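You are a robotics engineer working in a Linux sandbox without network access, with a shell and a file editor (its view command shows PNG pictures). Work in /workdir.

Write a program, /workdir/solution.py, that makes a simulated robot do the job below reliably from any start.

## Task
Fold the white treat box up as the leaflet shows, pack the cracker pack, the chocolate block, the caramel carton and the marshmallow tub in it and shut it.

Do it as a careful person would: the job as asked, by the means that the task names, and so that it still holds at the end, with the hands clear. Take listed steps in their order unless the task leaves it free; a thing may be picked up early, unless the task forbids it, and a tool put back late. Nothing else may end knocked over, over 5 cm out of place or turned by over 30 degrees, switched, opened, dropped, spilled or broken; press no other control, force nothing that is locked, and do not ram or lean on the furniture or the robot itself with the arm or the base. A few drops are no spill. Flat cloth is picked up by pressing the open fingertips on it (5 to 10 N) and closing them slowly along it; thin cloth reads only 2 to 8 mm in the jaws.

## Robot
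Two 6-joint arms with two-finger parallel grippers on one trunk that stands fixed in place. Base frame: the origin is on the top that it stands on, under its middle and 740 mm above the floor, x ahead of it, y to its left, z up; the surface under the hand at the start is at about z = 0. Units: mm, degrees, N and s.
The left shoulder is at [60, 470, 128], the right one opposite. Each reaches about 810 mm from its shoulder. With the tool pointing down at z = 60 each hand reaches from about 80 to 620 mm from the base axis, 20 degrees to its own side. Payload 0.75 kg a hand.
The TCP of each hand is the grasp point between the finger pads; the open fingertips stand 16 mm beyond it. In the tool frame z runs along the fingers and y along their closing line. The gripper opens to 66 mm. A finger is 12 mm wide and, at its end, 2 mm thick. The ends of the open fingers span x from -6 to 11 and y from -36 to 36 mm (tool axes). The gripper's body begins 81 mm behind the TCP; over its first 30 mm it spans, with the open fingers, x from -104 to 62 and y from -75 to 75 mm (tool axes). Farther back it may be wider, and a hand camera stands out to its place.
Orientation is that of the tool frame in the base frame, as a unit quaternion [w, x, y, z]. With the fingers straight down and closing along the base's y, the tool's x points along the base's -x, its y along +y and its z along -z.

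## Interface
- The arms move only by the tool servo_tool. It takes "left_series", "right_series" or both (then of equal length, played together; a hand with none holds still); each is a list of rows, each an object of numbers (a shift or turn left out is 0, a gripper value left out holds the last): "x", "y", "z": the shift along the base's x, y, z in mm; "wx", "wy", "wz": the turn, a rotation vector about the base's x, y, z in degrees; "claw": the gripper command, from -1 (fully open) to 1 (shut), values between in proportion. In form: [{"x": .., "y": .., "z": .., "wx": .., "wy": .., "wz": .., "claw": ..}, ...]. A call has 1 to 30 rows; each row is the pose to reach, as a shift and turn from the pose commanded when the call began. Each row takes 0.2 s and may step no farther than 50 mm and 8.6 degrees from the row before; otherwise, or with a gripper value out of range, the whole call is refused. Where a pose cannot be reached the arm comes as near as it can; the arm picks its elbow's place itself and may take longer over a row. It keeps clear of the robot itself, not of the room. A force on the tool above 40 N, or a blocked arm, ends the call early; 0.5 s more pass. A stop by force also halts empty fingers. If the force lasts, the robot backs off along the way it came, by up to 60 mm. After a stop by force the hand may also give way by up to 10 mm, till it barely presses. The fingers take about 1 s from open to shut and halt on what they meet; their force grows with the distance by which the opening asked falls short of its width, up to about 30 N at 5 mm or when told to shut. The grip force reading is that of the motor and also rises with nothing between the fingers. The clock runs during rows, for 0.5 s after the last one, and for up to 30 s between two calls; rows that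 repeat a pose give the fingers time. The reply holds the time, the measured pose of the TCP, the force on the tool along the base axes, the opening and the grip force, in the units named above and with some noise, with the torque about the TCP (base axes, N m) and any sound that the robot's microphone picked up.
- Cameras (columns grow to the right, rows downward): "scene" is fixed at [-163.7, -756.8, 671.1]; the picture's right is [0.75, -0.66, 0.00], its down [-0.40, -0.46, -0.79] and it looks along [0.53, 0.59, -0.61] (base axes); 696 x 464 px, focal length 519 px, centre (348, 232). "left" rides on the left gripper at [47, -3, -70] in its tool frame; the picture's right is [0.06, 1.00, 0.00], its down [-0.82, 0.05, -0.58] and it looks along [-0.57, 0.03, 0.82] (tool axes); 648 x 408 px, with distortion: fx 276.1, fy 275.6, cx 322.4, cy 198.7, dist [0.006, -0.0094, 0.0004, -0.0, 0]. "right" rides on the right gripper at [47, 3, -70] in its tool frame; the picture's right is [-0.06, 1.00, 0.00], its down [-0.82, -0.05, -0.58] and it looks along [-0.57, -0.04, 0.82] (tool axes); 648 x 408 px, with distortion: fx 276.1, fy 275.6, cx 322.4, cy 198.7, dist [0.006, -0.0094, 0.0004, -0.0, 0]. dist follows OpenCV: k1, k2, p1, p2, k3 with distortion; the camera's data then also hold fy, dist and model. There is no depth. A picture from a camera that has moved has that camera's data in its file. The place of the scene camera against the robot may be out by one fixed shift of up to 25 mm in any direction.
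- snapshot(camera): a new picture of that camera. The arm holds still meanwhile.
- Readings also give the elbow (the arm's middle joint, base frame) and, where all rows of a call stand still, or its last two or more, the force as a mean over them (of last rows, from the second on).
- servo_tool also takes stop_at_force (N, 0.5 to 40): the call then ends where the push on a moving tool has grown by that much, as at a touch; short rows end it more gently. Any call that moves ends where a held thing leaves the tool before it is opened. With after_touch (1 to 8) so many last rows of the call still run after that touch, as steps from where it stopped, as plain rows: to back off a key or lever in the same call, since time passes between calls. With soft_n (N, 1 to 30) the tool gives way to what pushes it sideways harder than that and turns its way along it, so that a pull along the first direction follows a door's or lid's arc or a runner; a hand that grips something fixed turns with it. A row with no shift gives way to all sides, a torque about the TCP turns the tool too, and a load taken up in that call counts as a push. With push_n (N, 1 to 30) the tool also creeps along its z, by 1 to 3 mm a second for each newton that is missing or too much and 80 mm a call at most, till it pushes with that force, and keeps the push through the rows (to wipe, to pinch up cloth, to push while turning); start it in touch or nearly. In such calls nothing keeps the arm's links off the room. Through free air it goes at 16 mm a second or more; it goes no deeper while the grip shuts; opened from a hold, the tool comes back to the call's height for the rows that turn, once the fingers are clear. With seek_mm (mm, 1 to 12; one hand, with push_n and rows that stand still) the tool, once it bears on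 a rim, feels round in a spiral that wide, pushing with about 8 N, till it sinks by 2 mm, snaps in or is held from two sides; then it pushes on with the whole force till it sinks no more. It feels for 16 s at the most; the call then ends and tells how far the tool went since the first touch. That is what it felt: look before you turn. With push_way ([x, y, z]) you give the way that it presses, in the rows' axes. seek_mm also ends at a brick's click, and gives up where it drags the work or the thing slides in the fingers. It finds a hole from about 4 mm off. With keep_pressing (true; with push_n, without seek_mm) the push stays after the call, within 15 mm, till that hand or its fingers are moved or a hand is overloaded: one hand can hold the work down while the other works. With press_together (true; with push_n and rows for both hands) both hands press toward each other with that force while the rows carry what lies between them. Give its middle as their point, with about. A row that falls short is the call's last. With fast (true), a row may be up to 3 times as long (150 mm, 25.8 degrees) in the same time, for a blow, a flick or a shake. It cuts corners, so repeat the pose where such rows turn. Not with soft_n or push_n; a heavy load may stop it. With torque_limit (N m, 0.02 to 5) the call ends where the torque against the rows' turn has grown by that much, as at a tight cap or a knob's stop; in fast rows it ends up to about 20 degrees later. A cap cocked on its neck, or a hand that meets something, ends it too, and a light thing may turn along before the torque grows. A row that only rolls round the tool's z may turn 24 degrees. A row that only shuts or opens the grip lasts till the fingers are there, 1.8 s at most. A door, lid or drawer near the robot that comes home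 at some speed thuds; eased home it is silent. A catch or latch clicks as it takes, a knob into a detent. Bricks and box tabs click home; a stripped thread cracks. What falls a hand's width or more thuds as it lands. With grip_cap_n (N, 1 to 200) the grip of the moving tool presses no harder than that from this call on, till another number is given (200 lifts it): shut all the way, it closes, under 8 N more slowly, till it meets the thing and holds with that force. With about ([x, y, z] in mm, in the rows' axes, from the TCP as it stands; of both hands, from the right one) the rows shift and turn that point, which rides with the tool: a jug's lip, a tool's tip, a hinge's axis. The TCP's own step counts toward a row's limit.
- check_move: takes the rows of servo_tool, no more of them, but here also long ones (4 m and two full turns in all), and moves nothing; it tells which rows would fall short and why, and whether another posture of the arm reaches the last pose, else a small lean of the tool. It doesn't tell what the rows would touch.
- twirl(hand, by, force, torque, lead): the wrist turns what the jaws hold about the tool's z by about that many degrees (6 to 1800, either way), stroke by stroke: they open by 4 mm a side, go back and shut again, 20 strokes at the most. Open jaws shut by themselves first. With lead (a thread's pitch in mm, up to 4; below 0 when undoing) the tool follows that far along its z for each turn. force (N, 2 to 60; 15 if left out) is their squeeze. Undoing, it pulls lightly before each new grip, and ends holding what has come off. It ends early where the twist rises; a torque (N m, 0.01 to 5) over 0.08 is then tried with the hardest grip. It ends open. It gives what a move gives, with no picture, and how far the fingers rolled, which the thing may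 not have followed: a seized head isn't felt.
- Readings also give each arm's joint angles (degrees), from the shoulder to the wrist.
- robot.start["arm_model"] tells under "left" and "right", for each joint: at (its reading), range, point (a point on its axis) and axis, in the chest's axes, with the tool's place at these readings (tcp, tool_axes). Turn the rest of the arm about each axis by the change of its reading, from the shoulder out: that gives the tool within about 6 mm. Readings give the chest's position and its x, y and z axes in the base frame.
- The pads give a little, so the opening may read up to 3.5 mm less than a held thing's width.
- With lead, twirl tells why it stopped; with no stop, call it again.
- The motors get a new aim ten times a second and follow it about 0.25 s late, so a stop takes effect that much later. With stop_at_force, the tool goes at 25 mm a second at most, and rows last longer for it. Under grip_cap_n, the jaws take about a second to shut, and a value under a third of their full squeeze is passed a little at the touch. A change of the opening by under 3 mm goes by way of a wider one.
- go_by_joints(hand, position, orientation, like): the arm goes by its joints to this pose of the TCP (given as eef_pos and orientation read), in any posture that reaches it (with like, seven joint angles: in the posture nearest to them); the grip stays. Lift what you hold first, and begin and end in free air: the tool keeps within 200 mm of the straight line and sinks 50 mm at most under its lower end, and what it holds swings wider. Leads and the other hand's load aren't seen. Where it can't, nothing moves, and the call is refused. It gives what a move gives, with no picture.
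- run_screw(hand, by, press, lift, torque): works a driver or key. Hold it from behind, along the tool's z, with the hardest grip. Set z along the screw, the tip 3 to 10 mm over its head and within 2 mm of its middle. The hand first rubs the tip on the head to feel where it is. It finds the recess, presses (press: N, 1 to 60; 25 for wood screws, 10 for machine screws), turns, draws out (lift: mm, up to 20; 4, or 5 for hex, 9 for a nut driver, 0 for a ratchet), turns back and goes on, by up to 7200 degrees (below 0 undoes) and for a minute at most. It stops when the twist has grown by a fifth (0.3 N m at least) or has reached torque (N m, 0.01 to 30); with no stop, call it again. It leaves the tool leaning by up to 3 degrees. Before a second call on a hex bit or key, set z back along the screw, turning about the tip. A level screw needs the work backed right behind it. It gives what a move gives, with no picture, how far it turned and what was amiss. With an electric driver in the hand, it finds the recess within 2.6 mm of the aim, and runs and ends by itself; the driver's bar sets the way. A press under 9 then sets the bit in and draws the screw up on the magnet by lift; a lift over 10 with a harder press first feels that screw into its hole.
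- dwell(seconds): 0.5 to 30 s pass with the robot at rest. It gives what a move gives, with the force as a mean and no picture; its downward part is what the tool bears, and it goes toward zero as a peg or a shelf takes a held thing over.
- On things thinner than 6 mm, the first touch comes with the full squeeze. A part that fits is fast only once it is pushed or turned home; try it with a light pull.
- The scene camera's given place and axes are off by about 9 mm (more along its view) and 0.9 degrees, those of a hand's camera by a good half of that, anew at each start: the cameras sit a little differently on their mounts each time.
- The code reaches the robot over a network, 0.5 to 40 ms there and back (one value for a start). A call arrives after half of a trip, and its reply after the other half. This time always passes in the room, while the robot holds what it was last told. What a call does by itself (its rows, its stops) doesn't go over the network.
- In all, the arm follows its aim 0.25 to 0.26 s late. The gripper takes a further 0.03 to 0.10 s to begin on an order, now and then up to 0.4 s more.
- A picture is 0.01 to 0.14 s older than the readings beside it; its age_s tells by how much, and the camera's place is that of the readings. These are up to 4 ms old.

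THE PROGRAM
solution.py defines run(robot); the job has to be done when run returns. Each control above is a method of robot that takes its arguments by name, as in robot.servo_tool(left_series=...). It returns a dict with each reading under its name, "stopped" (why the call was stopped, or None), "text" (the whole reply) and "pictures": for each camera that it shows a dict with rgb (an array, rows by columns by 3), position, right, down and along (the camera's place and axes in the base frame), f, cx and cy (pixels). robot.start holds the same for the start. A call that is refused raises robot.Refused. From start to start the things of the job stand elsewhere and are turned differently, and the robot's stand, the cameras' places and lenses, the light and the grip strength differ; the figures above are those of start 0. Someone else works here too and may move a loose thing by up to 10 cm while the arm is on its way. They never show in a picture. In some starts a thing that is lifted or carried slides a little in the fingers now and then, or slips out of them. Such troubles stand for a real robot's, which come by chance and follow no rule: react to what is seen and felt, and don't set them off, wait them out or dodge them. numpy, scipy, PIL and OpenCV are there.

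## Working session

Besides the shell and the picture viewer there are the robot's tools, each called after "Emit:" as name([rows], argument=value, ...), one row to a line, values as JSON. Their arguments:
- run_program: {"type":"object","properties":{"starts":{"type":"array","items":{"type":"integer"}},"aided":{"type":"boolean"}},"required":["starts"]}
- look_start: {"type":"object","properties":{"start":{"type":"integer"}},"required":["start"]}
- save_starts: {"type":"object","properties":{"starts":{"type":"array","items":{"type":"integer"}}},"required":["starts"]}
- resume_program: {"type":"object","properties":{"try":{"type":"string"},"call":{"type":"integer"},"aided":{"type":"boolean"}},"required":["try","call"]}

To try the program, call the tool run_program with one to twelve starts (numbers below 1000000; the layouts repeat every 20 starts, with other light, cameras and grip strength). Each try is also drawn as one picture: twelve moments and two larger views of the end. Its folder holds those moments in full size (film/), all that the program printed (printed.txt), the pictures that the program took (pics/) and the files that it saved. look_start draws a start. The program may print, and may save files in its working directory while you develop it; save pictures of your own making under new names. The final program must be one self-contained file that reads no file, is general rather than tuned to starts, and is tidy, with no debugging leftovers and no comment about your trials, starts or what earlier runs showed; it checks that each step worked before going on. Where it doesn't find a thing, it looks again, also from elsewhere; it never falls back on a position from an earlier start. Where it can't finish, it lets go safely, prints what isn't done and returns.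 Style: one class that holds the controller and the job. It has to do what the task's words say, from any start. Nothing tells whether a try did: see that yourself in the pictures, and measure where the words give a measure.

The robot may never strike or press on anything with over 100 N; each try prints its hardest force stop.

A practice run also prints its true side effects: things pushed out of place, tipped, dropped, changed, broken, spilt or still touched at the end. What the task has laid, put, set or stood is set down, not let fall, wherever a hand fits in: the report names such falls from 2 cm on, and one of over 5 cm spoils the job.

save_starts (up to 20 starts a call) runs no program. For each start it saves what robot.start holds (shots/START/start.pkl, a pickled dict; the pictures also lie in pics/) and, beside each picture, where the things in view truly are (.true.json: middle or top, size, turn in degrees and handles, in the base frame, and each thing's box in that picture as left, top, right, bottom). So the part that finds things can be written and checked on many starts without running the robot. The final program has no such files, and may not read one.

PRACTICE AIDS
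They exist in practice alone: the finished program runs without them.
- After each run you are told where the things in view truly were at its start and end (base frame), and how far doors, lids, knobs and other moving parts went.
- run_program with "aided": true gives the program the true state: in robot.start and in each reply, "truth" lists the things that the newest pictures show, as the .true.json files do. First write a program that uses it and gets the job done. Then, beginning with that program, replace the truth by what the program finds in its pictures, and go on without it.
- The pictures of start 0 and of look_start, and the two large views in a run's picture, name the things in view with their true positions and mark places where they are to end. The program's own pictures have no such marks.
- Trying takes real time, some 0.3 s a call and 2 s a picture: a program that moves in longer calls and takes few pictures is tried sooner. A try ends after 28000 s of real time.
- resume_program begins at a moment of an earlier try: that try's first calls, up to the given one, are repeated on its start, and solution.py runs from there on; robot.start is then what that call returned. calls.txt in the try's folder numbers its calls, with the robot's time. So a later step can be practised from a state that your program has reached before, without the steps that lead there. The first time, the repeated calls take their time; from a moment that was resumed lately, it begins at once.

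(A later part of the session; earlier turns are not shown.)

Emit:
run_program(starts=[344,356,354,343,339,328], aided=true)

```text
start 344: the program ran to its end; ended at 464 s after 229 calls; force stops 0; side effects: none; picture: runs/074_start344/film.png
truly, at the start (base frame, mm): white treat box middle [192.0, -269.0, 2.0], turned 177.0 degrees; cracker pack middle [263.0, 56.0, 15.0], turned -35.0 degrees; white treat box inside top [192.0, -271.0, 3.0], turned 177.0 degrees; chocolate block middle [392.0, -145.0, 10.0], turned -94.0 degrees; caramel carton middle [376.0, 75.0, 15.0], turned -71.0 degrees; marshmallow tub middle [463.0, 136.0, 18.0], turned 96.0 degrees; white treat box left front ear middle [314.0, -153.0, 2.0], turned to -0.0 degrees (shut 90.0, open 0.0); white treat box inner wall middle [201.0, -95.0, 2.0], turned to 0.0 degrees (shut 90.0, open 0.0); white treat box wall top middle [200.0, -121.0, 2.0], turned to -0.0 degrees (shut 90.0, open 0.0); white treat box front wall middle [198.0, -149.0, 2.0], turned to -0.0 degrees (shut 90.0, open 0.0); white treat box left side middle [307.0, -275.0, 2.0], turned to 0.0 degrees (shut 90.0, open 0.0); coconut collar middle [350.0, 290.0, 15.0], turned -90.0 degrees; white treat box left back ear middle [301.0, -395.0, 2.0], turned to 0.0 degrees (shut 90.0, open 0.0); palm crown middle [230.0, 290.0, 13.0], turned -90.0 degrees; white treat box back wall middle [186.0, -390.0, 2.0], turned to -0.0 degrees (shut 90.0, open 0.0); top shoot middle [460.0, 327.0, 29.0], turned -90.0 degrees
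truly, at the end (base frame, mm): white treat box middle [192.0, -269.0, 2.0], turned 177.0 degrees; cracker pack middle [98.0, 210.0, 15.0], turned -36.0 degrees; white treat box inside top [192.0, -271.0, 3.0], turned 177.0 degrees; chocolate block middle [570.0, 253.0, 10.0], turned -2.0 degrees; caramel carton middle [45.0, 286.0, 15.0], turned -72.0 degrees; marshmallow tub middle [414.0, 244.0, 18.0], turned 87.0 degrees; top shoot middle [460.0, 327.0, 29.0], turned -90.0 degrees; coconut collar middle [350.0, 290.0, 15.0], turned -90.0 degrees; small coconut middle [460.0, 379.0, 21.0], turned -90.0 degrees; large trunk ring middle [375.0, 395.0, 8.0], turned -90.0 degrees; coconut holder middle [460.0, 405.0, 7.0], turned -90.0 degrees; small coconut middle [460.0, 431.0, 21.0], turned -90.0 degrees; palm crown middle [230.0, 290.0, 13.0], turned -90.0 degrees; medium trunk ring middle [290.0, 395.0, 8.0], turned -90.0 degrees; white treat box left side middle [307.0, -275.0, 2.0], turned to 0.0 degrees (shut 90.0, open 0.0); white treat box back wall middle [186.0, -390.0, 2.0], turned to -0.0 degrees (shut 90.0, open 0.0)
truly, parts that move: white treat box left front ear turns from 90 (shut) to 0 (open) degrees: -0 at the start, -0 to -0 on the way, -0 at the end; white treat box inner wall turns from 90 (shut) to 0 (open) degrees: 0 at the start, 0 to 0 on the way, 0 at the end; white treat box wall top turns from 90 (shut) to 0 (open) degrees: -0 at the start, -0 to -0 on the way, -0 at the end; white treat box front wall turns from 90 (shut) to 0 (open) degrees: -0 at the start, -0 to -0 on the way, -0 at the end; white treat box left side turns from 90 (shut) to 0 (open) degrees: 0 at the start, 0 to 0 on the way, 0 at the end; white treat box left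 back ear turns from 90 (shut) to 0 (open) degrees: 0 at the start, 0 to 0 on the way, 0 at the end; white treat box back wall turns from 90 (shut) to 0 (open) degrees: -0 at the start, -0 to -0 on the way, -0 at the end; white treat box right side turns from 90 (shut) to 0 (open) degrees: 0 at the start, 0 to 0 on the way, 0 at the end

start 356: the program ran to its end; ended at 406 s after 205 calls; force stops 0; side effects: none; picture: runs/074_start356/film.png
truly, at the start (base frame, mm): white treat box middle [215.0, -195.0, 2.0], turned 151.0 degrees; cracker pack middle [108.0, 135.0, 15.0], turned 0.0 degrees; white treat box inside top [214.0, -197.0, 3.0], turned 151.0 degrees; chocolate block middle [365.0, 54.0, 10.0], turned -85.0 degrees; caramel carton middle [306.0, 185.0, 15.0], turned -73.0 degrees; marshmallow tub middle [407.0, 207.0, 18.0], turned -146.0 degrees; white treat box left front ear middle [375.0, -144.0, 2.0], turned to -0.0 degrees (shut 90.0, open 0.0); white treat box inner wall middle [300.0, -42.0, 2.0], turned to 0.0 degrees (shut 90.0, open 0.0); white treat box left side middle [316.0, -251.0, 2.0], turned to 0.0 degrees (shut 90.0, open 0.0); white treat box front wall middle [274.0, -89.0, 2.0], turned to -0.0 degrees (shut 90.0, open 0.0); box leaflet middle [537.0, -152.0, 133.0], turned -89.0 degrees; white treat box wall top middle [287.0, -65.0, 2.0], turned to -0.0 degrees (shut 90.0, open 0.0); white treat box right front ear middle [173.0, -32.0, 2.0], turned to -0.0 degrees (shut 90.0, open 0.0); white treat box left back ear middle [258.0, -356.0, 2.0], turned to 0.0 degrees (shut 90.0, open 0.0); white treat box right side middle [114.0, -139.0, 2.0], turned to 0.0 degrees (shut 90.0, open 0.0);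 white treat box back wall middle [156.0, -301.0, 2.0], turned to -0.0 degrees (shut 90.0, open 0.0)
truly, at the end (base frame, mm): white treat box middle [215.0, -195.0, 2.0], turned 151.0 degrees; cracker pack middle [154.0, 231.0, 15.0], turned 0.0 degrees; white treat box inside top [214.0, -197.0, 3.0], turned 151.0 degrees; chocolate block middle [513.0, 187.0, 10.0], turned 125.0 degrees; caramel carton middle [513.0, 293.0, 15.0], turned -73.0 degrees; marshmallow tub middle [59.0, 266.0, 18.0], turned -147.0 degrees; palm crown middle [180.0, 390.0, 13.0], turned -90.0 degrees; white treat box left back ear middle [258.0, -356.0, 2.0], turned to 0.0 degrees (shut 90.0, open 0.0); white treat box left side middle [316.0, -251.0, 2.0], turned to 0.0 degrees (shut 90.0, open 0.0); white treat box back wall middle [156.0, -301.0, 2.0], turned to -0.0 degrees (shut 90.0, open 0.0); white treat box left lid wing middle [191.0, -456.0, 2.0], turned to 0.0 degrees (shut 90.0, open 0.0); small trunk ring middle [160.0, 495.0, 8.0], turned -90.0 degrees; white treat box lid middle [100.0, -402.0, 2.0], turned to 0.0 degrees (shut 90.0, open 0.0); coconut collar middle [300.0, 390.0, 15.0], turned -90.0 degrees; medium trunk ring middle [240.0, 495.0, 8.0], turned -90.0 degrees; white treat box right back ear middle [56.0, -244.0, 2.0], turned to 0.0 degrees (shut 90.0, open 0.0)
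truly, parts that move: white treat box left front ear turns from 90 (shut) to 0 (open) degrees: -0 at the start, -0 to -0 on the way, -0 at the end; white treat box inner wall turns from 90 (shut) to 0 (open) degrees: 0 at the start, 0 to 0 on the way, 0 at the end; white treat box left side turns from 90 (shut) to 0 (open) degrees: 0 at the start, 0 to 0 on the way, 0 at the end; white treat box front wall turns from 90 (shut) to 0 (open) degrees: -0 at the start, -0 to -0 on the way, -0 at the end; white treat box wall top turns from 90 (shut) to 0 (open) degrees: -0 at the start, -0 to -0 on the way, -0 at the end; white treat box right front ear turns from 90 (shut) to 0 (open) degrees: -0 at the start, -0 to -0 on the way, -0 at the end; white treat box left back ear turns from 90 (shut) to 0 (open) degrees: 0 at the start, 0 to 0 on the way, 0 at the end; white treat box right side turns from 90 (shut) to 0 (open) degrees: 0 at the start, 0 to 0 on the way, 0 at the end

start 354: the program ran to its end; ended at 413 s after 222 calls; force stops 0; side effects: none; picture: runs/074_start354/film.png
truly, at the start (base frame, mm): white treat box middle [300.0, -170.0, 2.0], turned 145.0 degrees; cracker pack middle [188.0, 26.0, 15.0], turned -46.0 degrees; white treat box inside top [299.0, -171.0, 3.0], turned 145.0 degrees; chocolate block middle [356.0, 96.0, 10.0], turned -133.0 degrees; caramel carton middle [194.0, 218.0, 15.0], turned 3.0 degrees; marshmallow tub middle [499.0, 60.0, 18.0], turned -171.0 degrees; white treat box front wall middle [370.0, -71.0, 2.0], turned to -0.0 degrees (shut 90.0, open 0.0); white treat box left side middle [395.0, -236.0, 2.0], turned to 0.0 degrees (shut 90.0, open 0.0); white treat box wall top middle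 [386.0, -49.0, 2.0], turned to -0.0 degrees (shut 90.0, open 0.0); white treat box right side middle [206.0, -103.0, 2.0], turned to 0.0 degrees (shut 90.0, open 0.0); white treat box left front ear middle [465.0, -136.0, 2.0], turned to -0.0 degrees (shut 90.0, open 0.0); white treat box inner wall middle [401.0, -27.0, 2.0], turned to 0.0 degrees (shut 90.0, open 0.0); white treat box back wall middle [231.0, -268.0, 2.0], turned to -0.0 degrees (shut 90.0, open 0.0); white treat box right front ear middle [277.0, -3.0, 2.0], turned to -0.0 degrees (shut 90.0, open 0.0); white treat box left back ear middle [325.0, -334.0, 2.0], turned to 0.0 degrees (shut 90.0, open 0.0); white treat box right back ear middle [137.0, -201.0, 2.0], turned to 0.0 degrees (shut 90.0, open 0.0)
truly, at the end (base frame, mm): white treat box middle [300.0, -170.0, 2.0], turned 145.0 degrees; cracker pack middle [96.0, 194.0, 15.0], turned -46.0 degrees; white treat box inside top [299.0, -171.0, 3.0], turned 145.0 degrees; chocolate block middle [562.0, 216.0, 10.0], turned -132.0 degrees; caramel carton middle [194.0, 218.0, 15.0], turned 3.0 degrees; marshmallow tub middle [499.0, 60.0, 18.0], turned -171.0 degrees; palm crown middle [230.0, 390.0, 13.0], turned -90.0 degrees; coconut collar middle [350.0, 390.0, 15.0], turned -90.0 degrees; white treat box right front ear middle [277.0, -3.0, 2.0], turned to -0.0 degrees (shut 90.0, open 0.0); white treat box back wall middle [231.0, -268.0, 2.0], turned to -0.0 degrees (shut 90.0, open 0.0); white treat box left back ear middle [325.0, -334.0, 2.0], turned to 0.0 degrees (shut 90.0, open 0.0); white treat box lid middle [164.0, -363.0, 2.0], turned to 0.0 degrees (shut 90.0, open 0.0); white treat box left lid wing middle [249.0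, -426.0, 2.0], turned to 0.0 degrees (shut 90.0, open 0.0); small trunk ring middle [210.0, 495.0, 8.0], turned -90.0 degrees; white treat box left side middle [395.0, -236.0, 2.0], turned to 0.0 degrees (shut 90.0, open 0.0); white treat box right back ear middle [137.0, -201.0, 2.0], turned to 0.0 degrees (shut 90.0, open 0.0)
truly, parts that move: white treat box front wall turns from 90 (shut) to 0 (open) degrees: -0 at the start, -0 to -0 on the way, -0 at the end; white treat box left side turns from 90 (shut) to 0 (open) degrees: 0 at the start, 0 to 0 on the way, 0 at the end; white treat box wall top turns from 90 (shut) to 0 (open) degrees: -0 at the start, -0 to -0 on the way, -0 at the end; white treat box right side turns from 90 (shut) to 0 (open) degrees: 0 at the start, 0 to 0 on the way, 0 at the end; white treat box left front ear turns from 90 (shut) to 0 (open) degrees: -0 at the start, -0 to -0 on the way, -0 at the end; white treat box inner wall turns from 90 (shut) to 0 (open) degrees: 0 at the start, 0 to 0 on the way, 0 at the end; white treat box back wall turns from 90 (shut) to 0 (open) degrees: -0 at the start, -0 to -0 on the way, -0 at the end; white treat box right front ear turns from 90 (shut) to 0 (open) degrees: -0 at the start, -0 to -0 on the way, -0 at the end

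start 343: the program ran to its end; ended at 397 s after 203 calls; force stops 0; side effects: none; picture: runs/074_start343/film.png
truly, at the start (base frame, mm): white treat box middle [247.0, -321.0, 2.0], turned 168.0 degrees; cracker pack middle [125.0, -3.0, 15.0], turned 34.0 degrees; white treat box inside top [246.0, -323.0, 3.0], turned 168.0 degrees; chocolate block middle [401.0, 74.0, 10.0], turned -84.0 degrees; caramel carton middle [72.0, 103.0, 15.0], turned 107.0 degrees; marshmallow tub middle [228.0, 22.0, 18.0], turned -22.0 degrees; small coconut middle [410.0, 431.0, 21.0], turned -90.0 degrees; box leaflet middle [530.0, -341.0, 133.0], turned -93.0 degrees; small coconut middle [410.0, 379.0, 21.0], turned -90.0 degrees; large trunk ring middle [325.0, 480.0, 8.0], turned -90.0 degrees; coconut holder middle [410.0, 405.0, 7.0], turned -90.0 degrees; palm leaflet middle [547.0, 620.0, 133.0], turned -90.0 degrees; white treat box left back ear middle [336.0, -462.0, 2.0], turned to 0.0 degrees (shut 90.0, open 0.0); large trunk ring middle [325.0, 395.0, 8.0], turned -90.0 degrees; top shoot middle [410.0, 327.0, 29.0], turned -90.0 degrees; white treat box left side middle [360.0, -345.0, 2.0], turned to 0.0 degrees (shut 90.0, open 0.0)
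truly, at the end (base frame, mm): white treat box middle [247.0, -321.0, 2.0], turned 168.0 degrees; cracker pack middle [63.0, 252.0, 15.0], turned 34.0 degrees; white treat box inside top [246.0, -323.0, 3.0], turned 168.0 degrees; chocolate block middle [509.0, 169.0, 10.0], turned -54.0 degrees; caramel carton middle [517.0, 267.0, 15.0], turned -163.0 degrees; marshmallow tub middle [365.0, 240.0, 18.0], turned -21.0 degrees; top shoot middle [410.0, 327.0, 29.0], turned -90.0 degrees; coconut collar middle [300.0, 290.0, 15.0], turned -90.0 degrees; small coconut middle [410.0, 379.0, 21.0], turned -90.0 degrees; large trunk ring middle [325.0, 395.0, 8.0], turned -90.0 degrees; coconut holder middle [410.0, 405.0, 7.0], turned -90.0 degrees; small coconut middle [410.0, 431.0, 21.0], turned -90.0 degrees; palm crown middle [180.0, 290.0, 13.0], turned -90.0 degrees; medium trunk ring middle [240.0, 395.0, 8.0], turned -90.0 degrees; white treat box left side middle [360.0, -345.0, 2.0], turned to 0.0 degrees (shut 90.0, open 0.0); white treat box back wall middle [222.0, -440.0, 2.0], turned to -0.0 degrees (shut 90.0, open 0.0)
truly, parts that move: white treat box left back ear turns from 90 (shut) to 0 (open) degrees: 0 at the start, 0 to 0 on the way, 0 at the end; white treat box left side turns from 90 (shut) to 0 (open) degrees: 0 at the start, 0 to 0 on the way, 0 at the end; white treat box back wall turns from 90 (shut) to 0 (open) degrees: -0 at the start, -0 to -0 on the way, -0 at the end; white treat box right side turns from 90 (shut) to 0 (open) degrees: 0 at the start, 0 to 0 on the way, 0 at the end; white treat box front wall turns from 90 (shut) to 0 (open) degrees: -0 at the start, -0 to -0 on the way, -0 at the end; white treat box right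 back ear turns from 90 (shut) to 0 (open) degrees: 0 at the start, 0 to 0 on the way, 0 at the end; white treat box right front ear turns from 90 (shut) to 0 (open) degrees: -0 at the start, -0 to -0 on the way, -0 at the end; white treat box wall top turns from 90 (shut) to 0 (open) degrees: -0 at the start, -0 to -0 on the way, -0 at the end

start 339: the program ran to its end; ended at 334 s after 174 calls; force stops 0; side effects: none; picture: runs/074_start339/film.png
truly, at the start (base frame, mm): white treat box middle [228.0, -153.0, 2.0], turned 150.0 degrees; cracker pack middle [142.0, 115.0, 15.0], turned -90.0 degrees; white treat box inside top [227.0, -155.0, 3.0], turned 150.0 degrees; chocolate block middle [312.0, 176.0, 10.0], turned 168.0 degrees; caramel carton middle [506.0, 138.0, 15.0], turned 88.0 degrees; marshmallow tub middle [371.0, 49.0, 18.0], turned 84.0 degrees; white treat box left side middle [328.0, -211.0, 2.0], turned to 0.0 degrees (shut 90.0, open 0.0); white treat box left front ear middle [389.0, -105.0, 2.0], turned to -0.0 degrees (shut 90.0, open 0.0); white treat box front wall middle [288.0, -49.0, 2.0], turned to -0.0 degrees (shut 90.0, open 0.0); white treat box wall top middle [302.0, -25.0, 2.0], turned to -0.0 degrees (shut 90.0, open 0.0); white treat box inner wall middle [315.0, -2.0, 2.0], turned to 0.0 degrees (shut 90.0, open 0.0); white treat box left back ear middle [267.0, -315.0, 2.0], turned to 0.0 degrees (shut 90.0, open 0.0); white treat box back wall middle [167.0, -258.0, 2.0], turned to -0.0 degrees (shut 90.0, open 0.0); box leaflet middle [578.0, -139.0, 133.0], turned -91.0 degrees; white treat box right side middle [127.0, -95.0, 2.0], turned to 0.0 degrees (shut 90.0, open 0.0);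 white treat box right front ear middle [189.0, 11.0, 2.0], turned to -0.0 degrees (shut 90.0, open 0.0)
truly, at the end (base frame, mm): white treat box middle [228.0, -153.0, 2.0], turned 150.0 degrees; cracker pack middle [86.0, 193.0, 15.0], turned -91.0 degrees; white treat box inside top [227.0, -155.0, 3.0], turned 150.0 degrees; chocolate block middle [316.0, 244.0, 10.0], turned 168.0 degrees; caramel carton middle [506.0, 138.0, 15.0], turned 88.0 degrees; marshmallow tub middle [433.0, 207.0, 18.0], turned 84.0 degrees; white treat box left back ear middle [267.0, -315.0, 2.0], turned to 0.0 degrees (shut 90.0, open 0.0); white treat box left lid wing middle [199.0, -414.0, 2.0], turned to 0.0 degrees (shut 90.0, open 0.0); white treat box back wall middle [167.0, -258.0, 2.0], turned to -0.0 degrees (shut 90.0, open 0.0); white treat box inner wall middle [315.0, -2.0, 2.0], turned to 0.0 degrees (shut 90.0, open 0.0); coconut collar middle [350.0, 440.0, 15.0], turned -90.0 degrees; white treat box left side middle [328.0, -211.0, 2.0], turned to 0.0 degrees (shut 90.0, open 0.0); white treat box lid middle [109.0, -358.0, 2.0], turned to 0.0 degrees (shut 90.0, open 0.0); top shoot middle [460.0, 477.0, 29.0], turned -90.0 degrees; white treat box wall top middle [302.0, -25.0, 2.0], turned to -0.0 degrees (shut 90.0, open 0.0); white treat box front wall middle [288.0, -49.0, 2.0], turned to -0.0 degrees (shut 90.0, open 0.0)
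truly, parts that move: white treat box left side turns from 90 (shut) to 0 (open) degrees: 0 at the start, 0 to 0 on the way, 0 at the end; white treat box left front ear turns from 90 (shut) to 0 (open) degrees: -0 at the start, -0 to -0 on the way, -0 at the end; white treat box front wall turns from 90 (shut) to 0 (open) degrees: -0 at the start, -0 to -0 on the way, -0 at the end; white treat box wall top turns from 90 (shut) to 0 (open) degrees: -0 at the start, -0 to -0 on the way, -0 at the end; white treat box inner wall turns from 90 (shut) to 0 (open) degrees: 0 at the start, 0 to 0 on the way, 0 at the end; white treat box left back ear turns from 90 (shut) to 0 (open) degrees: 0 at the start, 0 to 0 on the way, 0 at the end; white treat box back wall turns from 90 (shut) to 0 (open) degrees: -0 at the start, -0 to -0 on the way, -0 at the end; white treat box right side turns from 90 (shut) to 0 (open) degrees: 0 at the start, 0 to 0 on the way, 0 at the end

start 328: the program ran to its end; ended at 479 s after 232 calls; force stops 0; side effects: none; picture: runs/074_start328/film.png
truly, at the start (base frame, mm): white treat box middle [236.0, -295.0, 2.0], turned 151.0 degrees; cracker pack middle [85.0, -80.0, 15.0], turned -73.0 degrees; white treat box inside top [235.0, -296.0, 3.0], turned 151.0 degrees; chocolate block middle [109.0, 115.0, 10.0], turned -125.0 degrees; caramel carton middle [377.0, 129.0, 15.0], turned -163.0 degrees; marshmallow tub middle [244.0, 28.0, 18.0], turned -115.0 degrees; white treat box inner wall middle [321.0, -142.0, 2.0], turned to 0.0 degrees (shut 90.0, open 0.0); white treat box right front ear middle [195.0, -132.0, 2.0], turned to -0.0 degrees (shut 90.0, open 0.0); white treat box wall top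 middle [308.0, -165.0, 2.0], turned to -0.0 degrees (shut 90.0, open 0.0); white treat box front wall middle [295.0, -189.0, 2.0], turned to -0.0 degrees (shut 90.0, open 0.0); white treat box left side middle [337.0, -351.0, 2.0], turned to 0.0 degrees (shut 90.0, open 0.0); white treat box left back ear middle [279.0, -456.0, 2.0], turned to 0.0 degrees (shut 90.0, open 0.0); box leaflet middle [546.0, -262.0, 133.0], turned -90.0 degrees; white treat box left front ear middle [397.0, -244.0, 2.0], turned to -0.0 degrees (shut 90.0, open 0.0); white treat box back wall middle [178.0, -400.0, 2.0], turned to -0.0 degrees (shut 90.0, open 0.0); white treat box right side middle [135.0, -239.0, 2.0], turned to 0.0 degrees (shut 90.0, open 0.0)
truly, at the end (base frame, mm): white treat box middle [236.0, -295.0, 2.0], turned 151.0 degrees; cracker pack middle [60.0, 256.0, 15.0], turned -73.0 degrees; white treat box inside top [235.0, -296.0, 3.0], turned 151.0 degrees; chocolate block middle [515.0, 165.0, 10.0], turned -125.0 degrees; caramel carton middle [517.0, 273.0, 15.0], turned -163.0 degrees; marshmallow tub middle [360.0, 239.0, 18.0], turned -146.0 degrees; top shoot middle [410.0, 327.0, 29.0], turned -90.0 degrees; coconut collar middle [300.0, 290.0, 15.0], turned -90.0 degrees; small coconut middle [410.0, 379.0, 21.0], turned -90.0 degrees; large trunk ring middle [325.0, 395.0, 8.0], turned -90.0 degrees; coconut holder middle [410.0, 405.0, 7.0], turned -90.0 degrees; small coconut middle [410.0, 431.0, 21.0], turned -90.0 degrees; palm crown middle [180.0, 290.0, 13.0], turned -90.0 degrees; medium trunk ring middle [240.0, 395.0, 8.0], turned -90.0 degrees; white treat box left side middle [337.0, -351.0, 2.0], turned to 0.0 degrees (shut 90.0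, open 0.0); white treat box back wall middle [178.0, -400.0, 2.0], turned to -0.0 degrees (shut 90.0, open 0.0)
truly, parts that move: white treat box inner wall turns from 90 (shut) to 0 (open) degrees: 0 at the start, 0 to 0 on the way, 0 at the end; white treat box right front ear turns from 90 (shut) to 0 (open) degrees: -0 at the start, -0 to -0 on the way, -0 at the end; white treat box wall top turns from 90 (shut) to 0 (open) degrees: -0 at the start, -0 to -0 on the way, -0 at the end; white treat box front wall turns from 90 (shut) to 0 (open) degrees: -0 at the start, -0 to -0 on the way, -0 at the end; white treat box left side turns from 90 (shut) to 0 (open) degrees: 0 at the start, 0 to 0 on the way, 0 at the end; white treat box left back ear turns from 90 (shut) to 0 (open) degrees: 0 at the start, 0 to 0 on the way, 0 at the end; white treat box left front ear turns from 90 (shut) to 0 (open) degrees: -0 at the start, -0 to -0 on the way, -0 at the end; white treat box back wall turns from 90 (shut) to 0 (open) degrees: -0 at the start, -0 to -0 on the way, -0 at the end
```

```bash
cd /workdir/src; for d in ../runs/074*; do echo -n "${d: -3} "; tail -n +4 $d/out.txt | cut -c1-900; done; python tt.py 074
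```

```text
328 87 #sta l(cr65,1) l(ch50,1) l(ca51,1) l(ma0,42) !176 the marshmallow tub is no longer under the hand l(ma74,0)
339 87 #sta l(cr69,0) l(ch52,1) l(ma58,1)
343 88 #sta l(cr61,1) l(ch62,2) l(ca44,2) l(ma69,1)
344 89 #sta l(cr69,1) r(ch60,0) l(ch68,1) l(ca60,1) l(ma74,0)
354 88 #sta l(cr74,1) l(ch68,1) l(ca1,0) !146 the caramel carton is no longer under the hand l(ca11,0) !165 the caramel carton is no longer under the hand l(ca11,0) !184 the caramel carton is no longer under the hand l(ca14,4) !203 the caramel carton is no longer under the hand l
222  in clear_work_space
    return all(self.set_aside(name) for name in TREATS)
  File "solution.py", line 938, in <genexpr>
    return all(self.set_aside(name) for name in TREATS)
  File "solution.py", line 934, in set_aside
    self.carry(name, grip, self.spare_pose(name, grip), 46)
  File "solution.py", line 1506, in carry
    def carry(s,name,grip,target,height): s.note+=' '+grip[0][0]; super().carry(name,grip,target,height)
  File "solution.py", line 859, in carry
    self.take(hand, name, *ends[1], height)
  File "solution.py", line 841, in take
    score, seen = self.match_treat(self.look(hand), name, tip, 30)
  File "solution.py", line 1511, in match_treat
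    if r==30: s.note+='(%s%.0f,%.0f)'%(n[:2],100*m[0],norm((m[1]-s.treats[n])[:2]))
                                                            ~~~~^~~~~~~~~~~~
TypeError: unsupported operand type(s) for -: 'NoneType' and 'float'

356 87 #sta l(cr58,0) l(ch64,0) l(ca56,1) l(ma75,1)
328 174:mar[244 28 18]>[278 -3 18] 175:mar[278 -3 18]>[309 -30 18]
339 
343 
344 150:mar[463 136 18]>[473 138 18]
354 
356 
```

```bash
cd /workdir/src; python sc.py 074_start354:140:l 074_start354:146:l
```

```text
(no output)
```

View /workdir/tmp/a.png

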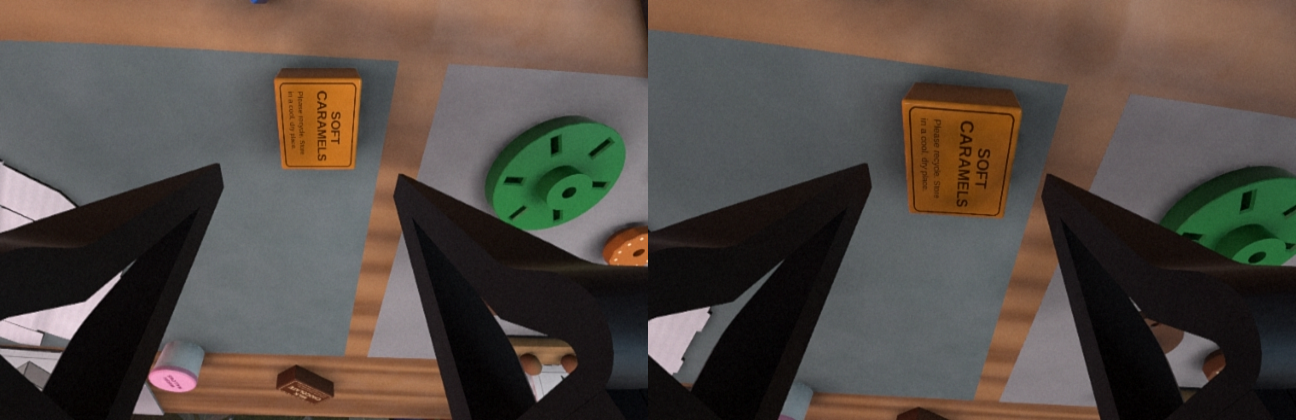

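```bash
cd /workdir/src; cat > eg.py <<'E'
# eg.py TRY : red level of the light treats by camera height
from load import *
from multiprocessing import Pool
cv2.setNumThreads(1)
def one(d):
    L=pickle.load(open(d+'/log.pkl','rb')); want={}
    for l in L:
        if l['tag']=='snap' and 'left' in l['pictures'] and l['n']>58:
            p=l['pictures']['left']['position']
            ts=[t for t in l.get('truth',[]) if t['name'] in (TUB,'caramel carton') and norm(vec(*t['centre'][:2])-p[:2])<(70 if p[2]<250 else 160)]
            if ts: want[l['n']]=ts
    J,V,L=load(d,lambda n:n in want); R=[]
    for v in V:
        j=job(v.log); j.aim_view(v)
        for t in want[v.n]:
            g,c,f=j.plan(v,t['centre'],16,TREATS[t['name']].size[2],2.)
            if f.min()>.9: R.append((t['name'][:3],int(np.digitize(v.place[2],(160,192,250))),round(float(np.percentile(c[...,0],80)+.1),2),d[-3:],v.n))
    return R
R=sum(Pool(2).map(one,sorted(sum((glob.glob(f'../runs/{a}*') for a in sys.argv[1:]),[]))),[])
for k in sorted({r[:2] for r in R}):
    r=sorted(x[2:] for x in R if x[:2]==k); print(k,len(r),r[len(r)//2][0],*r[:4])
E
python eg.py 071 073 074 065
```

```text
('car', 0) 9 0.7 (0.63, '354', 222) (0.65, '354', 146) (0.66, '354', 165) (0.68, '354', 184)
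('car', 1) 240 1.07 (0.85, '354', 220) (0.86, '354', 179) (0.87, '354', 161) (0.88, '354', 83)
('car', 2) 252 1.09 (0.86, '354', 218) (0.89, '354', 186) (0.9, '326', 133) (0.9, '351', 81)
('car', 3) 204 1.09 (0.7, '333', 1162) (0.91, '337', 1166) (0.94, '328', 1254) (0.94, '333', 1111)
('mar', 0) 5 1.08 (0.84, '339', 149) (1.05, '343', 178) (1.08, '356', 179) (1.09, '328', 204)
('mar', 1) 195 1.14 (1.0, '329', 1092) (1.0, '336', 1218) (1.0, '338', 75) (1.0, '356', 1285)
('mar', 2) 229 1.15 (0.93, '309', 95) (0.97, '329', 92) (0.97, '341', 1174) (0.98, '345', 147)
('mar', 3) 84 1.16 (1.03, '355', 65) (1.04, '309', 1165) (1.04, '337', 1011) (1.05, '317', 1110)
```

```bash
cd /workdir/src; python - <<'E'
from ed import *
f='d_treats.py'
sub(f,'''        ink = blur(abs(np.log(red / paper)) * free * ((paper > .8) | (treat.ink > 0)), 1.2)
''','''        in_shadow = min(.8, view.place[2] / 300)
        ink = blur(abs(np.log(red / paper)) * free * ((paper > in_shadow) | (treat.ink > 0)), 1.2)
''')
sub(f,"        best = 0, None\n        for yaw in np.arange(0, 360, 4 * cell)","        best = 0, centre\n        for yaw in np.arange(0, 360, 4 * cell)")
sub('evg.py',"print(len(g),100*np.percentile(g,(1,5,10,25,50)))","print(len(g),100*np.percentile(g,(1,5,10,25,50))); print([r for r in R if r[0]=='354' and r[2]=='cara' and r[1] in (146,165,184,203,222)])")
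E
time python evg.py 074 073_start34; time python evt.py 065
```

```text
2404
[('345', 1235, 'crac', 0.39, 25), ('345', 1199, 'crac', 0.34, 108), ('354', 75, 'choc', 0.34, 183), ('354', 93, 'choc', 0.34, 182), ('356', 75, 'choc', 0.34, 269), ('343', 110, 'choc', 0.33, 381), ('345', 95, 'choc', 0.33, 92), ('345', 685, 'crac', 0.33, 97), ('344', 158, 'choc', 0.33, 468), ('356', 190, 'choc', 0.33, 362), ('356', 192, 'choc', 0.33, 360), ('342', 88, 'choc', 0.32, 265), ('342', 90, 'choc', 0.32, 265), ('342', 94, 'choc', 0.32, 265), ('343', 112, 'choc', 0.32, 383)]
711 [19.  20.  24.  44.5 60. ]
[('354', 146, 'cara', 0.5, 6), ('354', 165, 'cara', 0.44, 4), ('354', 184, 'cara', 0.48, 4), ('354', 203, 'cara', 0.47, 5), ('354', 222, 'cara', 0.49, 6)]
Still running in the background as job /tmp/bash_jobs.1000/993c876fddac (pid 13034).
real	6m5.326s
user	11m46.028s
sys	0m2.981s
```

```bash
sleep 60; cat /tmp/bash_jobs.1000/993c876fddac/stdout | tail -8 | cut -c1-500; cat /tmp/bash_jobs.1000/993c876fddac/rc; cd /workdir/src; grep -n "in_shadow\|best = 0" d_treats.py
```

```text
[('345', 1235, 'crac', 0.39, 25), ('345', 1199, 'crac', 0.34, 108), ('354', 75, 'choc', 0.34, 183), ('354', 93, 'choc', 0.34, 182), ('356', 75, 'choc', 0.34, 269), ('343', 110, 'choc', 0.33, 381), ('345', 95, 'choc', 0.33, 92), ('345', 685, 'crac', 0.33, 97), ('344', 158, 'choc', 0.33, 468), ('356', 190, 'choc', 0.33, 362), ('356', 192, 'choc', 0.33, 360), ('342', 88, 'choc', 0.32, 265), ('342', 90, 'choc', 0.32, 265), ('342', 94, 'choc', 0.32, 265), ('343', 112, 'choc', 0.32, 383)]
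711 [19.  20.  24.  44.5 60. ]
[('354', 146, 'cara', 0.5, 6), ('354', 165, 'cara', 0.44, 4), ('354', 184, 'cara', 0.48, 4), ('354', 203, 'cara', 0.47, 5), ('354', 222, 'cara', 0.49, 6)]
marsh 103 score [50.5 56.7 76.2] false [20.8 30.3 32.7] pos [4.2 6.1] yaw [0. 0.]
crack 157 score [31.5 37.3 59.4] false [16.1 25.1 28.8] pos [4.1 6.5] yaw [1. 2.]
caram 98 score [36.6 38.7 52.6] false [20.  27.  28.6] pos [4.1 7.1] yaw [1. 2.]
choco 90 score [35.4 39.6 59.8] false [21.  32.1 33.4] pos [4.1 7.8] yaw [1. 2.]
309:1113 crack 0.31 [-5 19  2]; 309:1239 crack 0.34 [-6 23  3];
0
51:        in_shadow = min(.8, view.place[2] / 300)
52:        ink = blur(abs(np.log(red / paper)) * free * ((paper > in_shadow) | (treat.ink > 0)), 1.2)
58:        best = 0, centre
```

```bash
cd /workdir; find . -iname "*leaf*" | head; ls; ls tmp | head -40; ls runs | head -5; ls runs/001*/ runs/001*/pics | head -40
```

```text
data
dev
pics
runs
shots
solution.py
src
src_058
src_066
src_072
start0
tmp
008
1
10
11
14
a.png
all0
all1
b.png
d0.txt
d1.txt
lay.png
lifts.txt
log.pkl
m0.png
m12.png
m18.png
m6.png
out.txt
t3_0.pkl
t3_1.pkl
tab.py
tab2.py
treats.pkl
002_start0
003_start10
003_start11
003_start30
004_start10ls: cannot access 'runs/001*/': No such file or directory
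ls: cannot access 'runs/001*/pics': No such file or directory
```

```bash
cd /workdir; ls runs/002_start0 runs/002_start0/pics; python - <<'E'
import cv2,glob,numpy as np
f=sorted(glob.glob('/workdir/runs/002_start0/pics/*.png'))
ims=[cv2.putText(cv2.resize(cv2.imread(x),(324,204)),x[-13:-4],(3,15),0,.5,(0,0,255),1) for x in f][:20]
while len(ims)%4: ims.append(ims[0]*0)
cv2.imwrite('/workdir/tmp/a.png',np.vstack([np.hstack(ims[k:k+4]) for k in range(0,len(ims),4)]))
E
```

```text
runs/002_start0:
calls.txt
film
film.png
log.pkl
pics
printed.txt
solution.py

runs/002_start0/pics:
000_left.json
000_left.png
000_right.json
000_right.png
000_scene.json
000_scene.png
002_right.json
002_right.png
004_right.json
004_right.png
006_right.json
006_right.png
009_right.json
009_right.png
011_right.json
011_right.png
013_right.json
013_right.png
016_left.json
016_left.png
017_scene.json
017_scene.png
019_left.json
019_left.png
022_left.json
022_left.png
023_right.json
023_right.png
```

View /workdir/tmp/a.png

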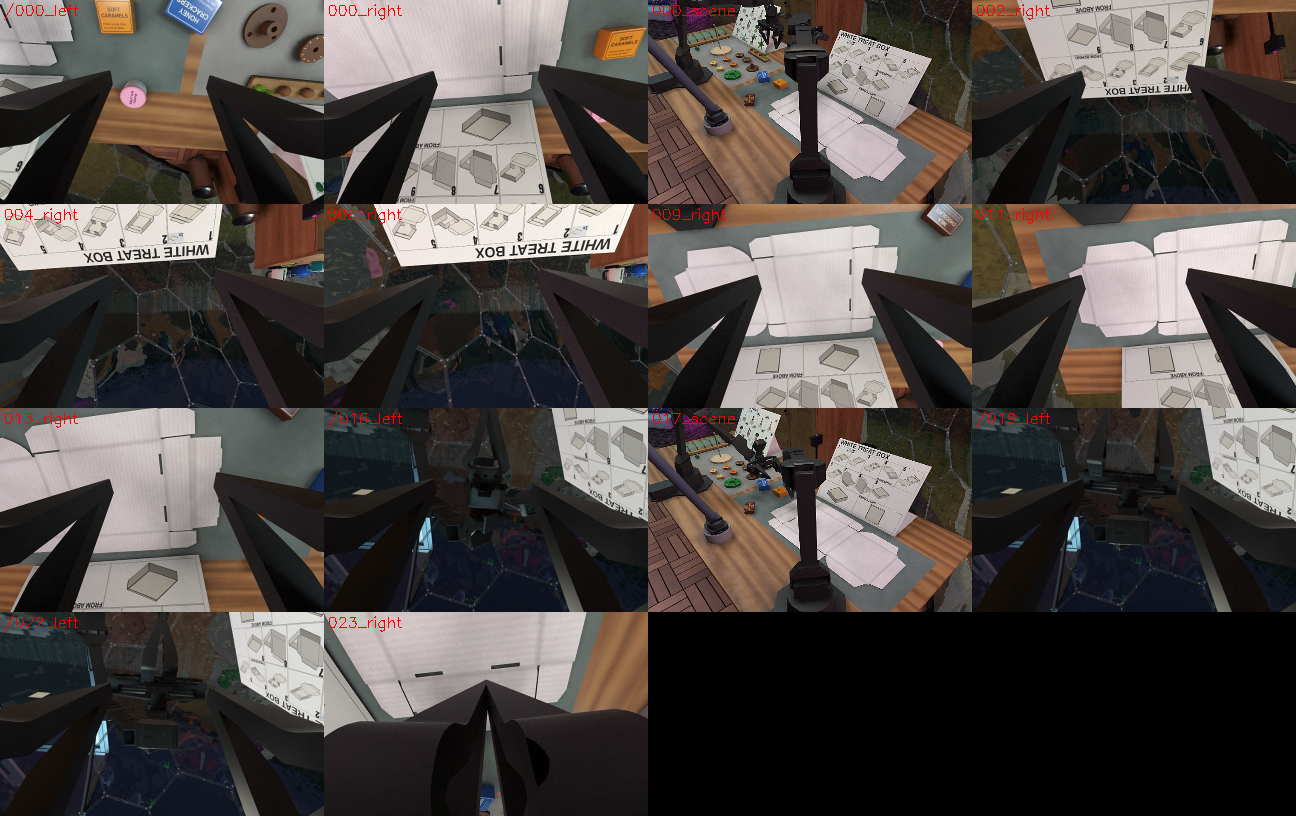

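```bash
cd /workdir; python - <<'E'
import cv2
im=cv2.imread('/workdir/runs/002_start0/pics/002_right.png')[0:210,90:520][::-1,::-1]
cv2.imwrite('/workdir/tmp/a.png',cv2.resize(im,None,fx=3,fy=3,interpolation=cv2.INTER_CUBIC))
E
```

```text
(no output)
```

View /workdir/tmp/a.png

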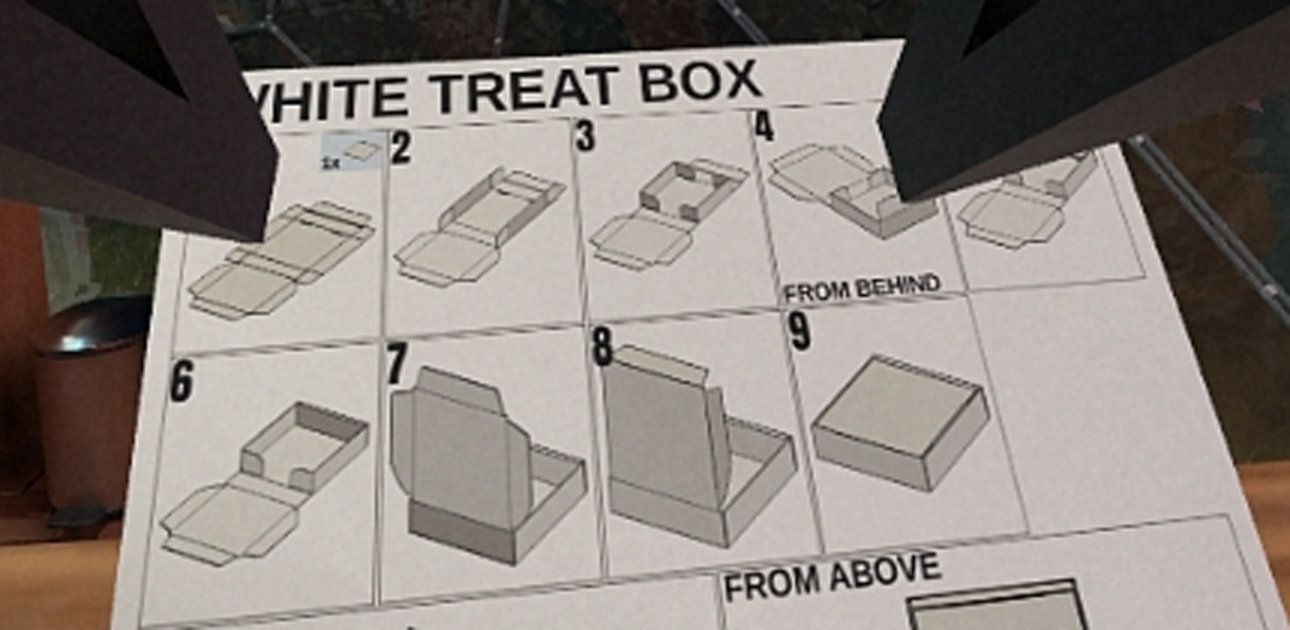

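```bash
cd /workdir/src; python - <<'E'
from ed import *
f='e_track.py'
sub(f,'''        box, angles, self.share = max((self.fit_folds(views, pose, panels) for pose in poses),
                                      key=lambda fit: self.agreement(views, *fit[:2]))
        if self.share > .45:
            self.box = box
            measured = panels + ("inner wall",) * ("wall top" in panels)
            self.angles.update({name: angles[name] for name in measured})
        return self.share > .45
''','''        box, angles, share = max((self.fit_folds(views, pose, panels) for pose in poses),
                                 key=lambda fit: self.agreement(views, *fit[:2]))
        if share < .45:
            return False
        self.box = box
        measured = panels + ("inner wall",) * ("wall top" in panels)
        self.angles.update({name: angles[name] for name in measured})
        return True
''')
sub('dbg.py',"    def survey(s,h)","""    def refine(s,*a,**k):
        r=super().refine(*a,**k); s.share=r[2]; return r
    def survey(s,h)""")
sub('dbg.py',"if s.share<.55:","if getattr(s,'share',1)<.55 and len(panels)<2 or not ok:")
sub('ev.py',"J.fit_box(V,P,0); return J.box,J.angles,J.share,","ok=J.fit_box(V,P,0); return J.box,J.angles,J.refine(V,J.box,J.angles)[2]*ok,")
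f='d_treats.py'
sub(f,"            if pose is not None:\n                self.treats","            if pose is not None and self.choose_grip(name, pose):\n                self.treats")
f='f_fold.py'
sub(f,"except (InterruptedError, self.robot.Refused) as trouble:","except (InterruptedError, ValueError, self.robot.Refused) as trouble:")
f='c_see.py'
sub(f,"        chosen = [0]\n","        chosen = [0] if poses else []\n")
open('z_run.py','w').write('\n\ndef run(robot):\n    TreatBoxJob(robot).run()\n')
open('fin.sh','w').write('#!/bin/bash\ncd /workdir/src; cat [a-h]_*.py z_run.py > ../solution.py\n')
E
chmod +x fin.sh; ./fin.sh; python -c "import sys; sys.path.insert(0,'/workdir'); import solution"; awk '{ if (length($0)>108) n++ } END {print n}' ../solution.py; cp -r ../src ../src_075; for d in ../runs/0{3,4,5}*; do echo "$(basename $d) $(grep -n 'back ear"\|lock_front$\|self.lock_front' $d/solution.py 2>/dev/null| grep -v PANELS | grep 'yield\|fold_ear' | sed 's/  */ /g' | cut -c1-60 | tr '\n' ' ')"; done | awk 'NF>1' | uniq -f1 | cut -c1-200 | head
```

```text
1
049_start201 1186: yield "locking the front wall", 8, self.lock_front 1188: yield (f"turning the {flank} back ear in", 8, self.fol 
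051_start201 1189: yield "locking the front wall", 8, self.lock_front 1191: yield (f"turning the {flank} back ear in", 8, self.fol 
054_start203 1208: yield "locking the front wall", 8, self.lock_front 1210: yield (f"turning the {flank} back ear in", 8, self.fol 
055_start203 1212: yield "locking the front wall", 8, self.lock_front 1214: yield (f"turning the {flank} back ear in", 8, self.fol 
056_start203 1208: yield "locking the front wall", 8, self.lock_front 1210: yield (f"turning the {flank} back ear in", 8, self.fol 
057_start203 1220: yield "rolling the front wall over the ears", 10, self 1223: yield (f"turning the {flank} back ear in", 8, self.fol 
058_start203 1237: yield "rolling the front wall over the ears", 10, self 1240: yield (f"turning the {flank} back ear in", 8, self.fol 
059_start300 1319: yield "rolling the front wall over the ears", 10, self 1322: yield (f"turning the {flank} back ear in", 8, self.fol 
```

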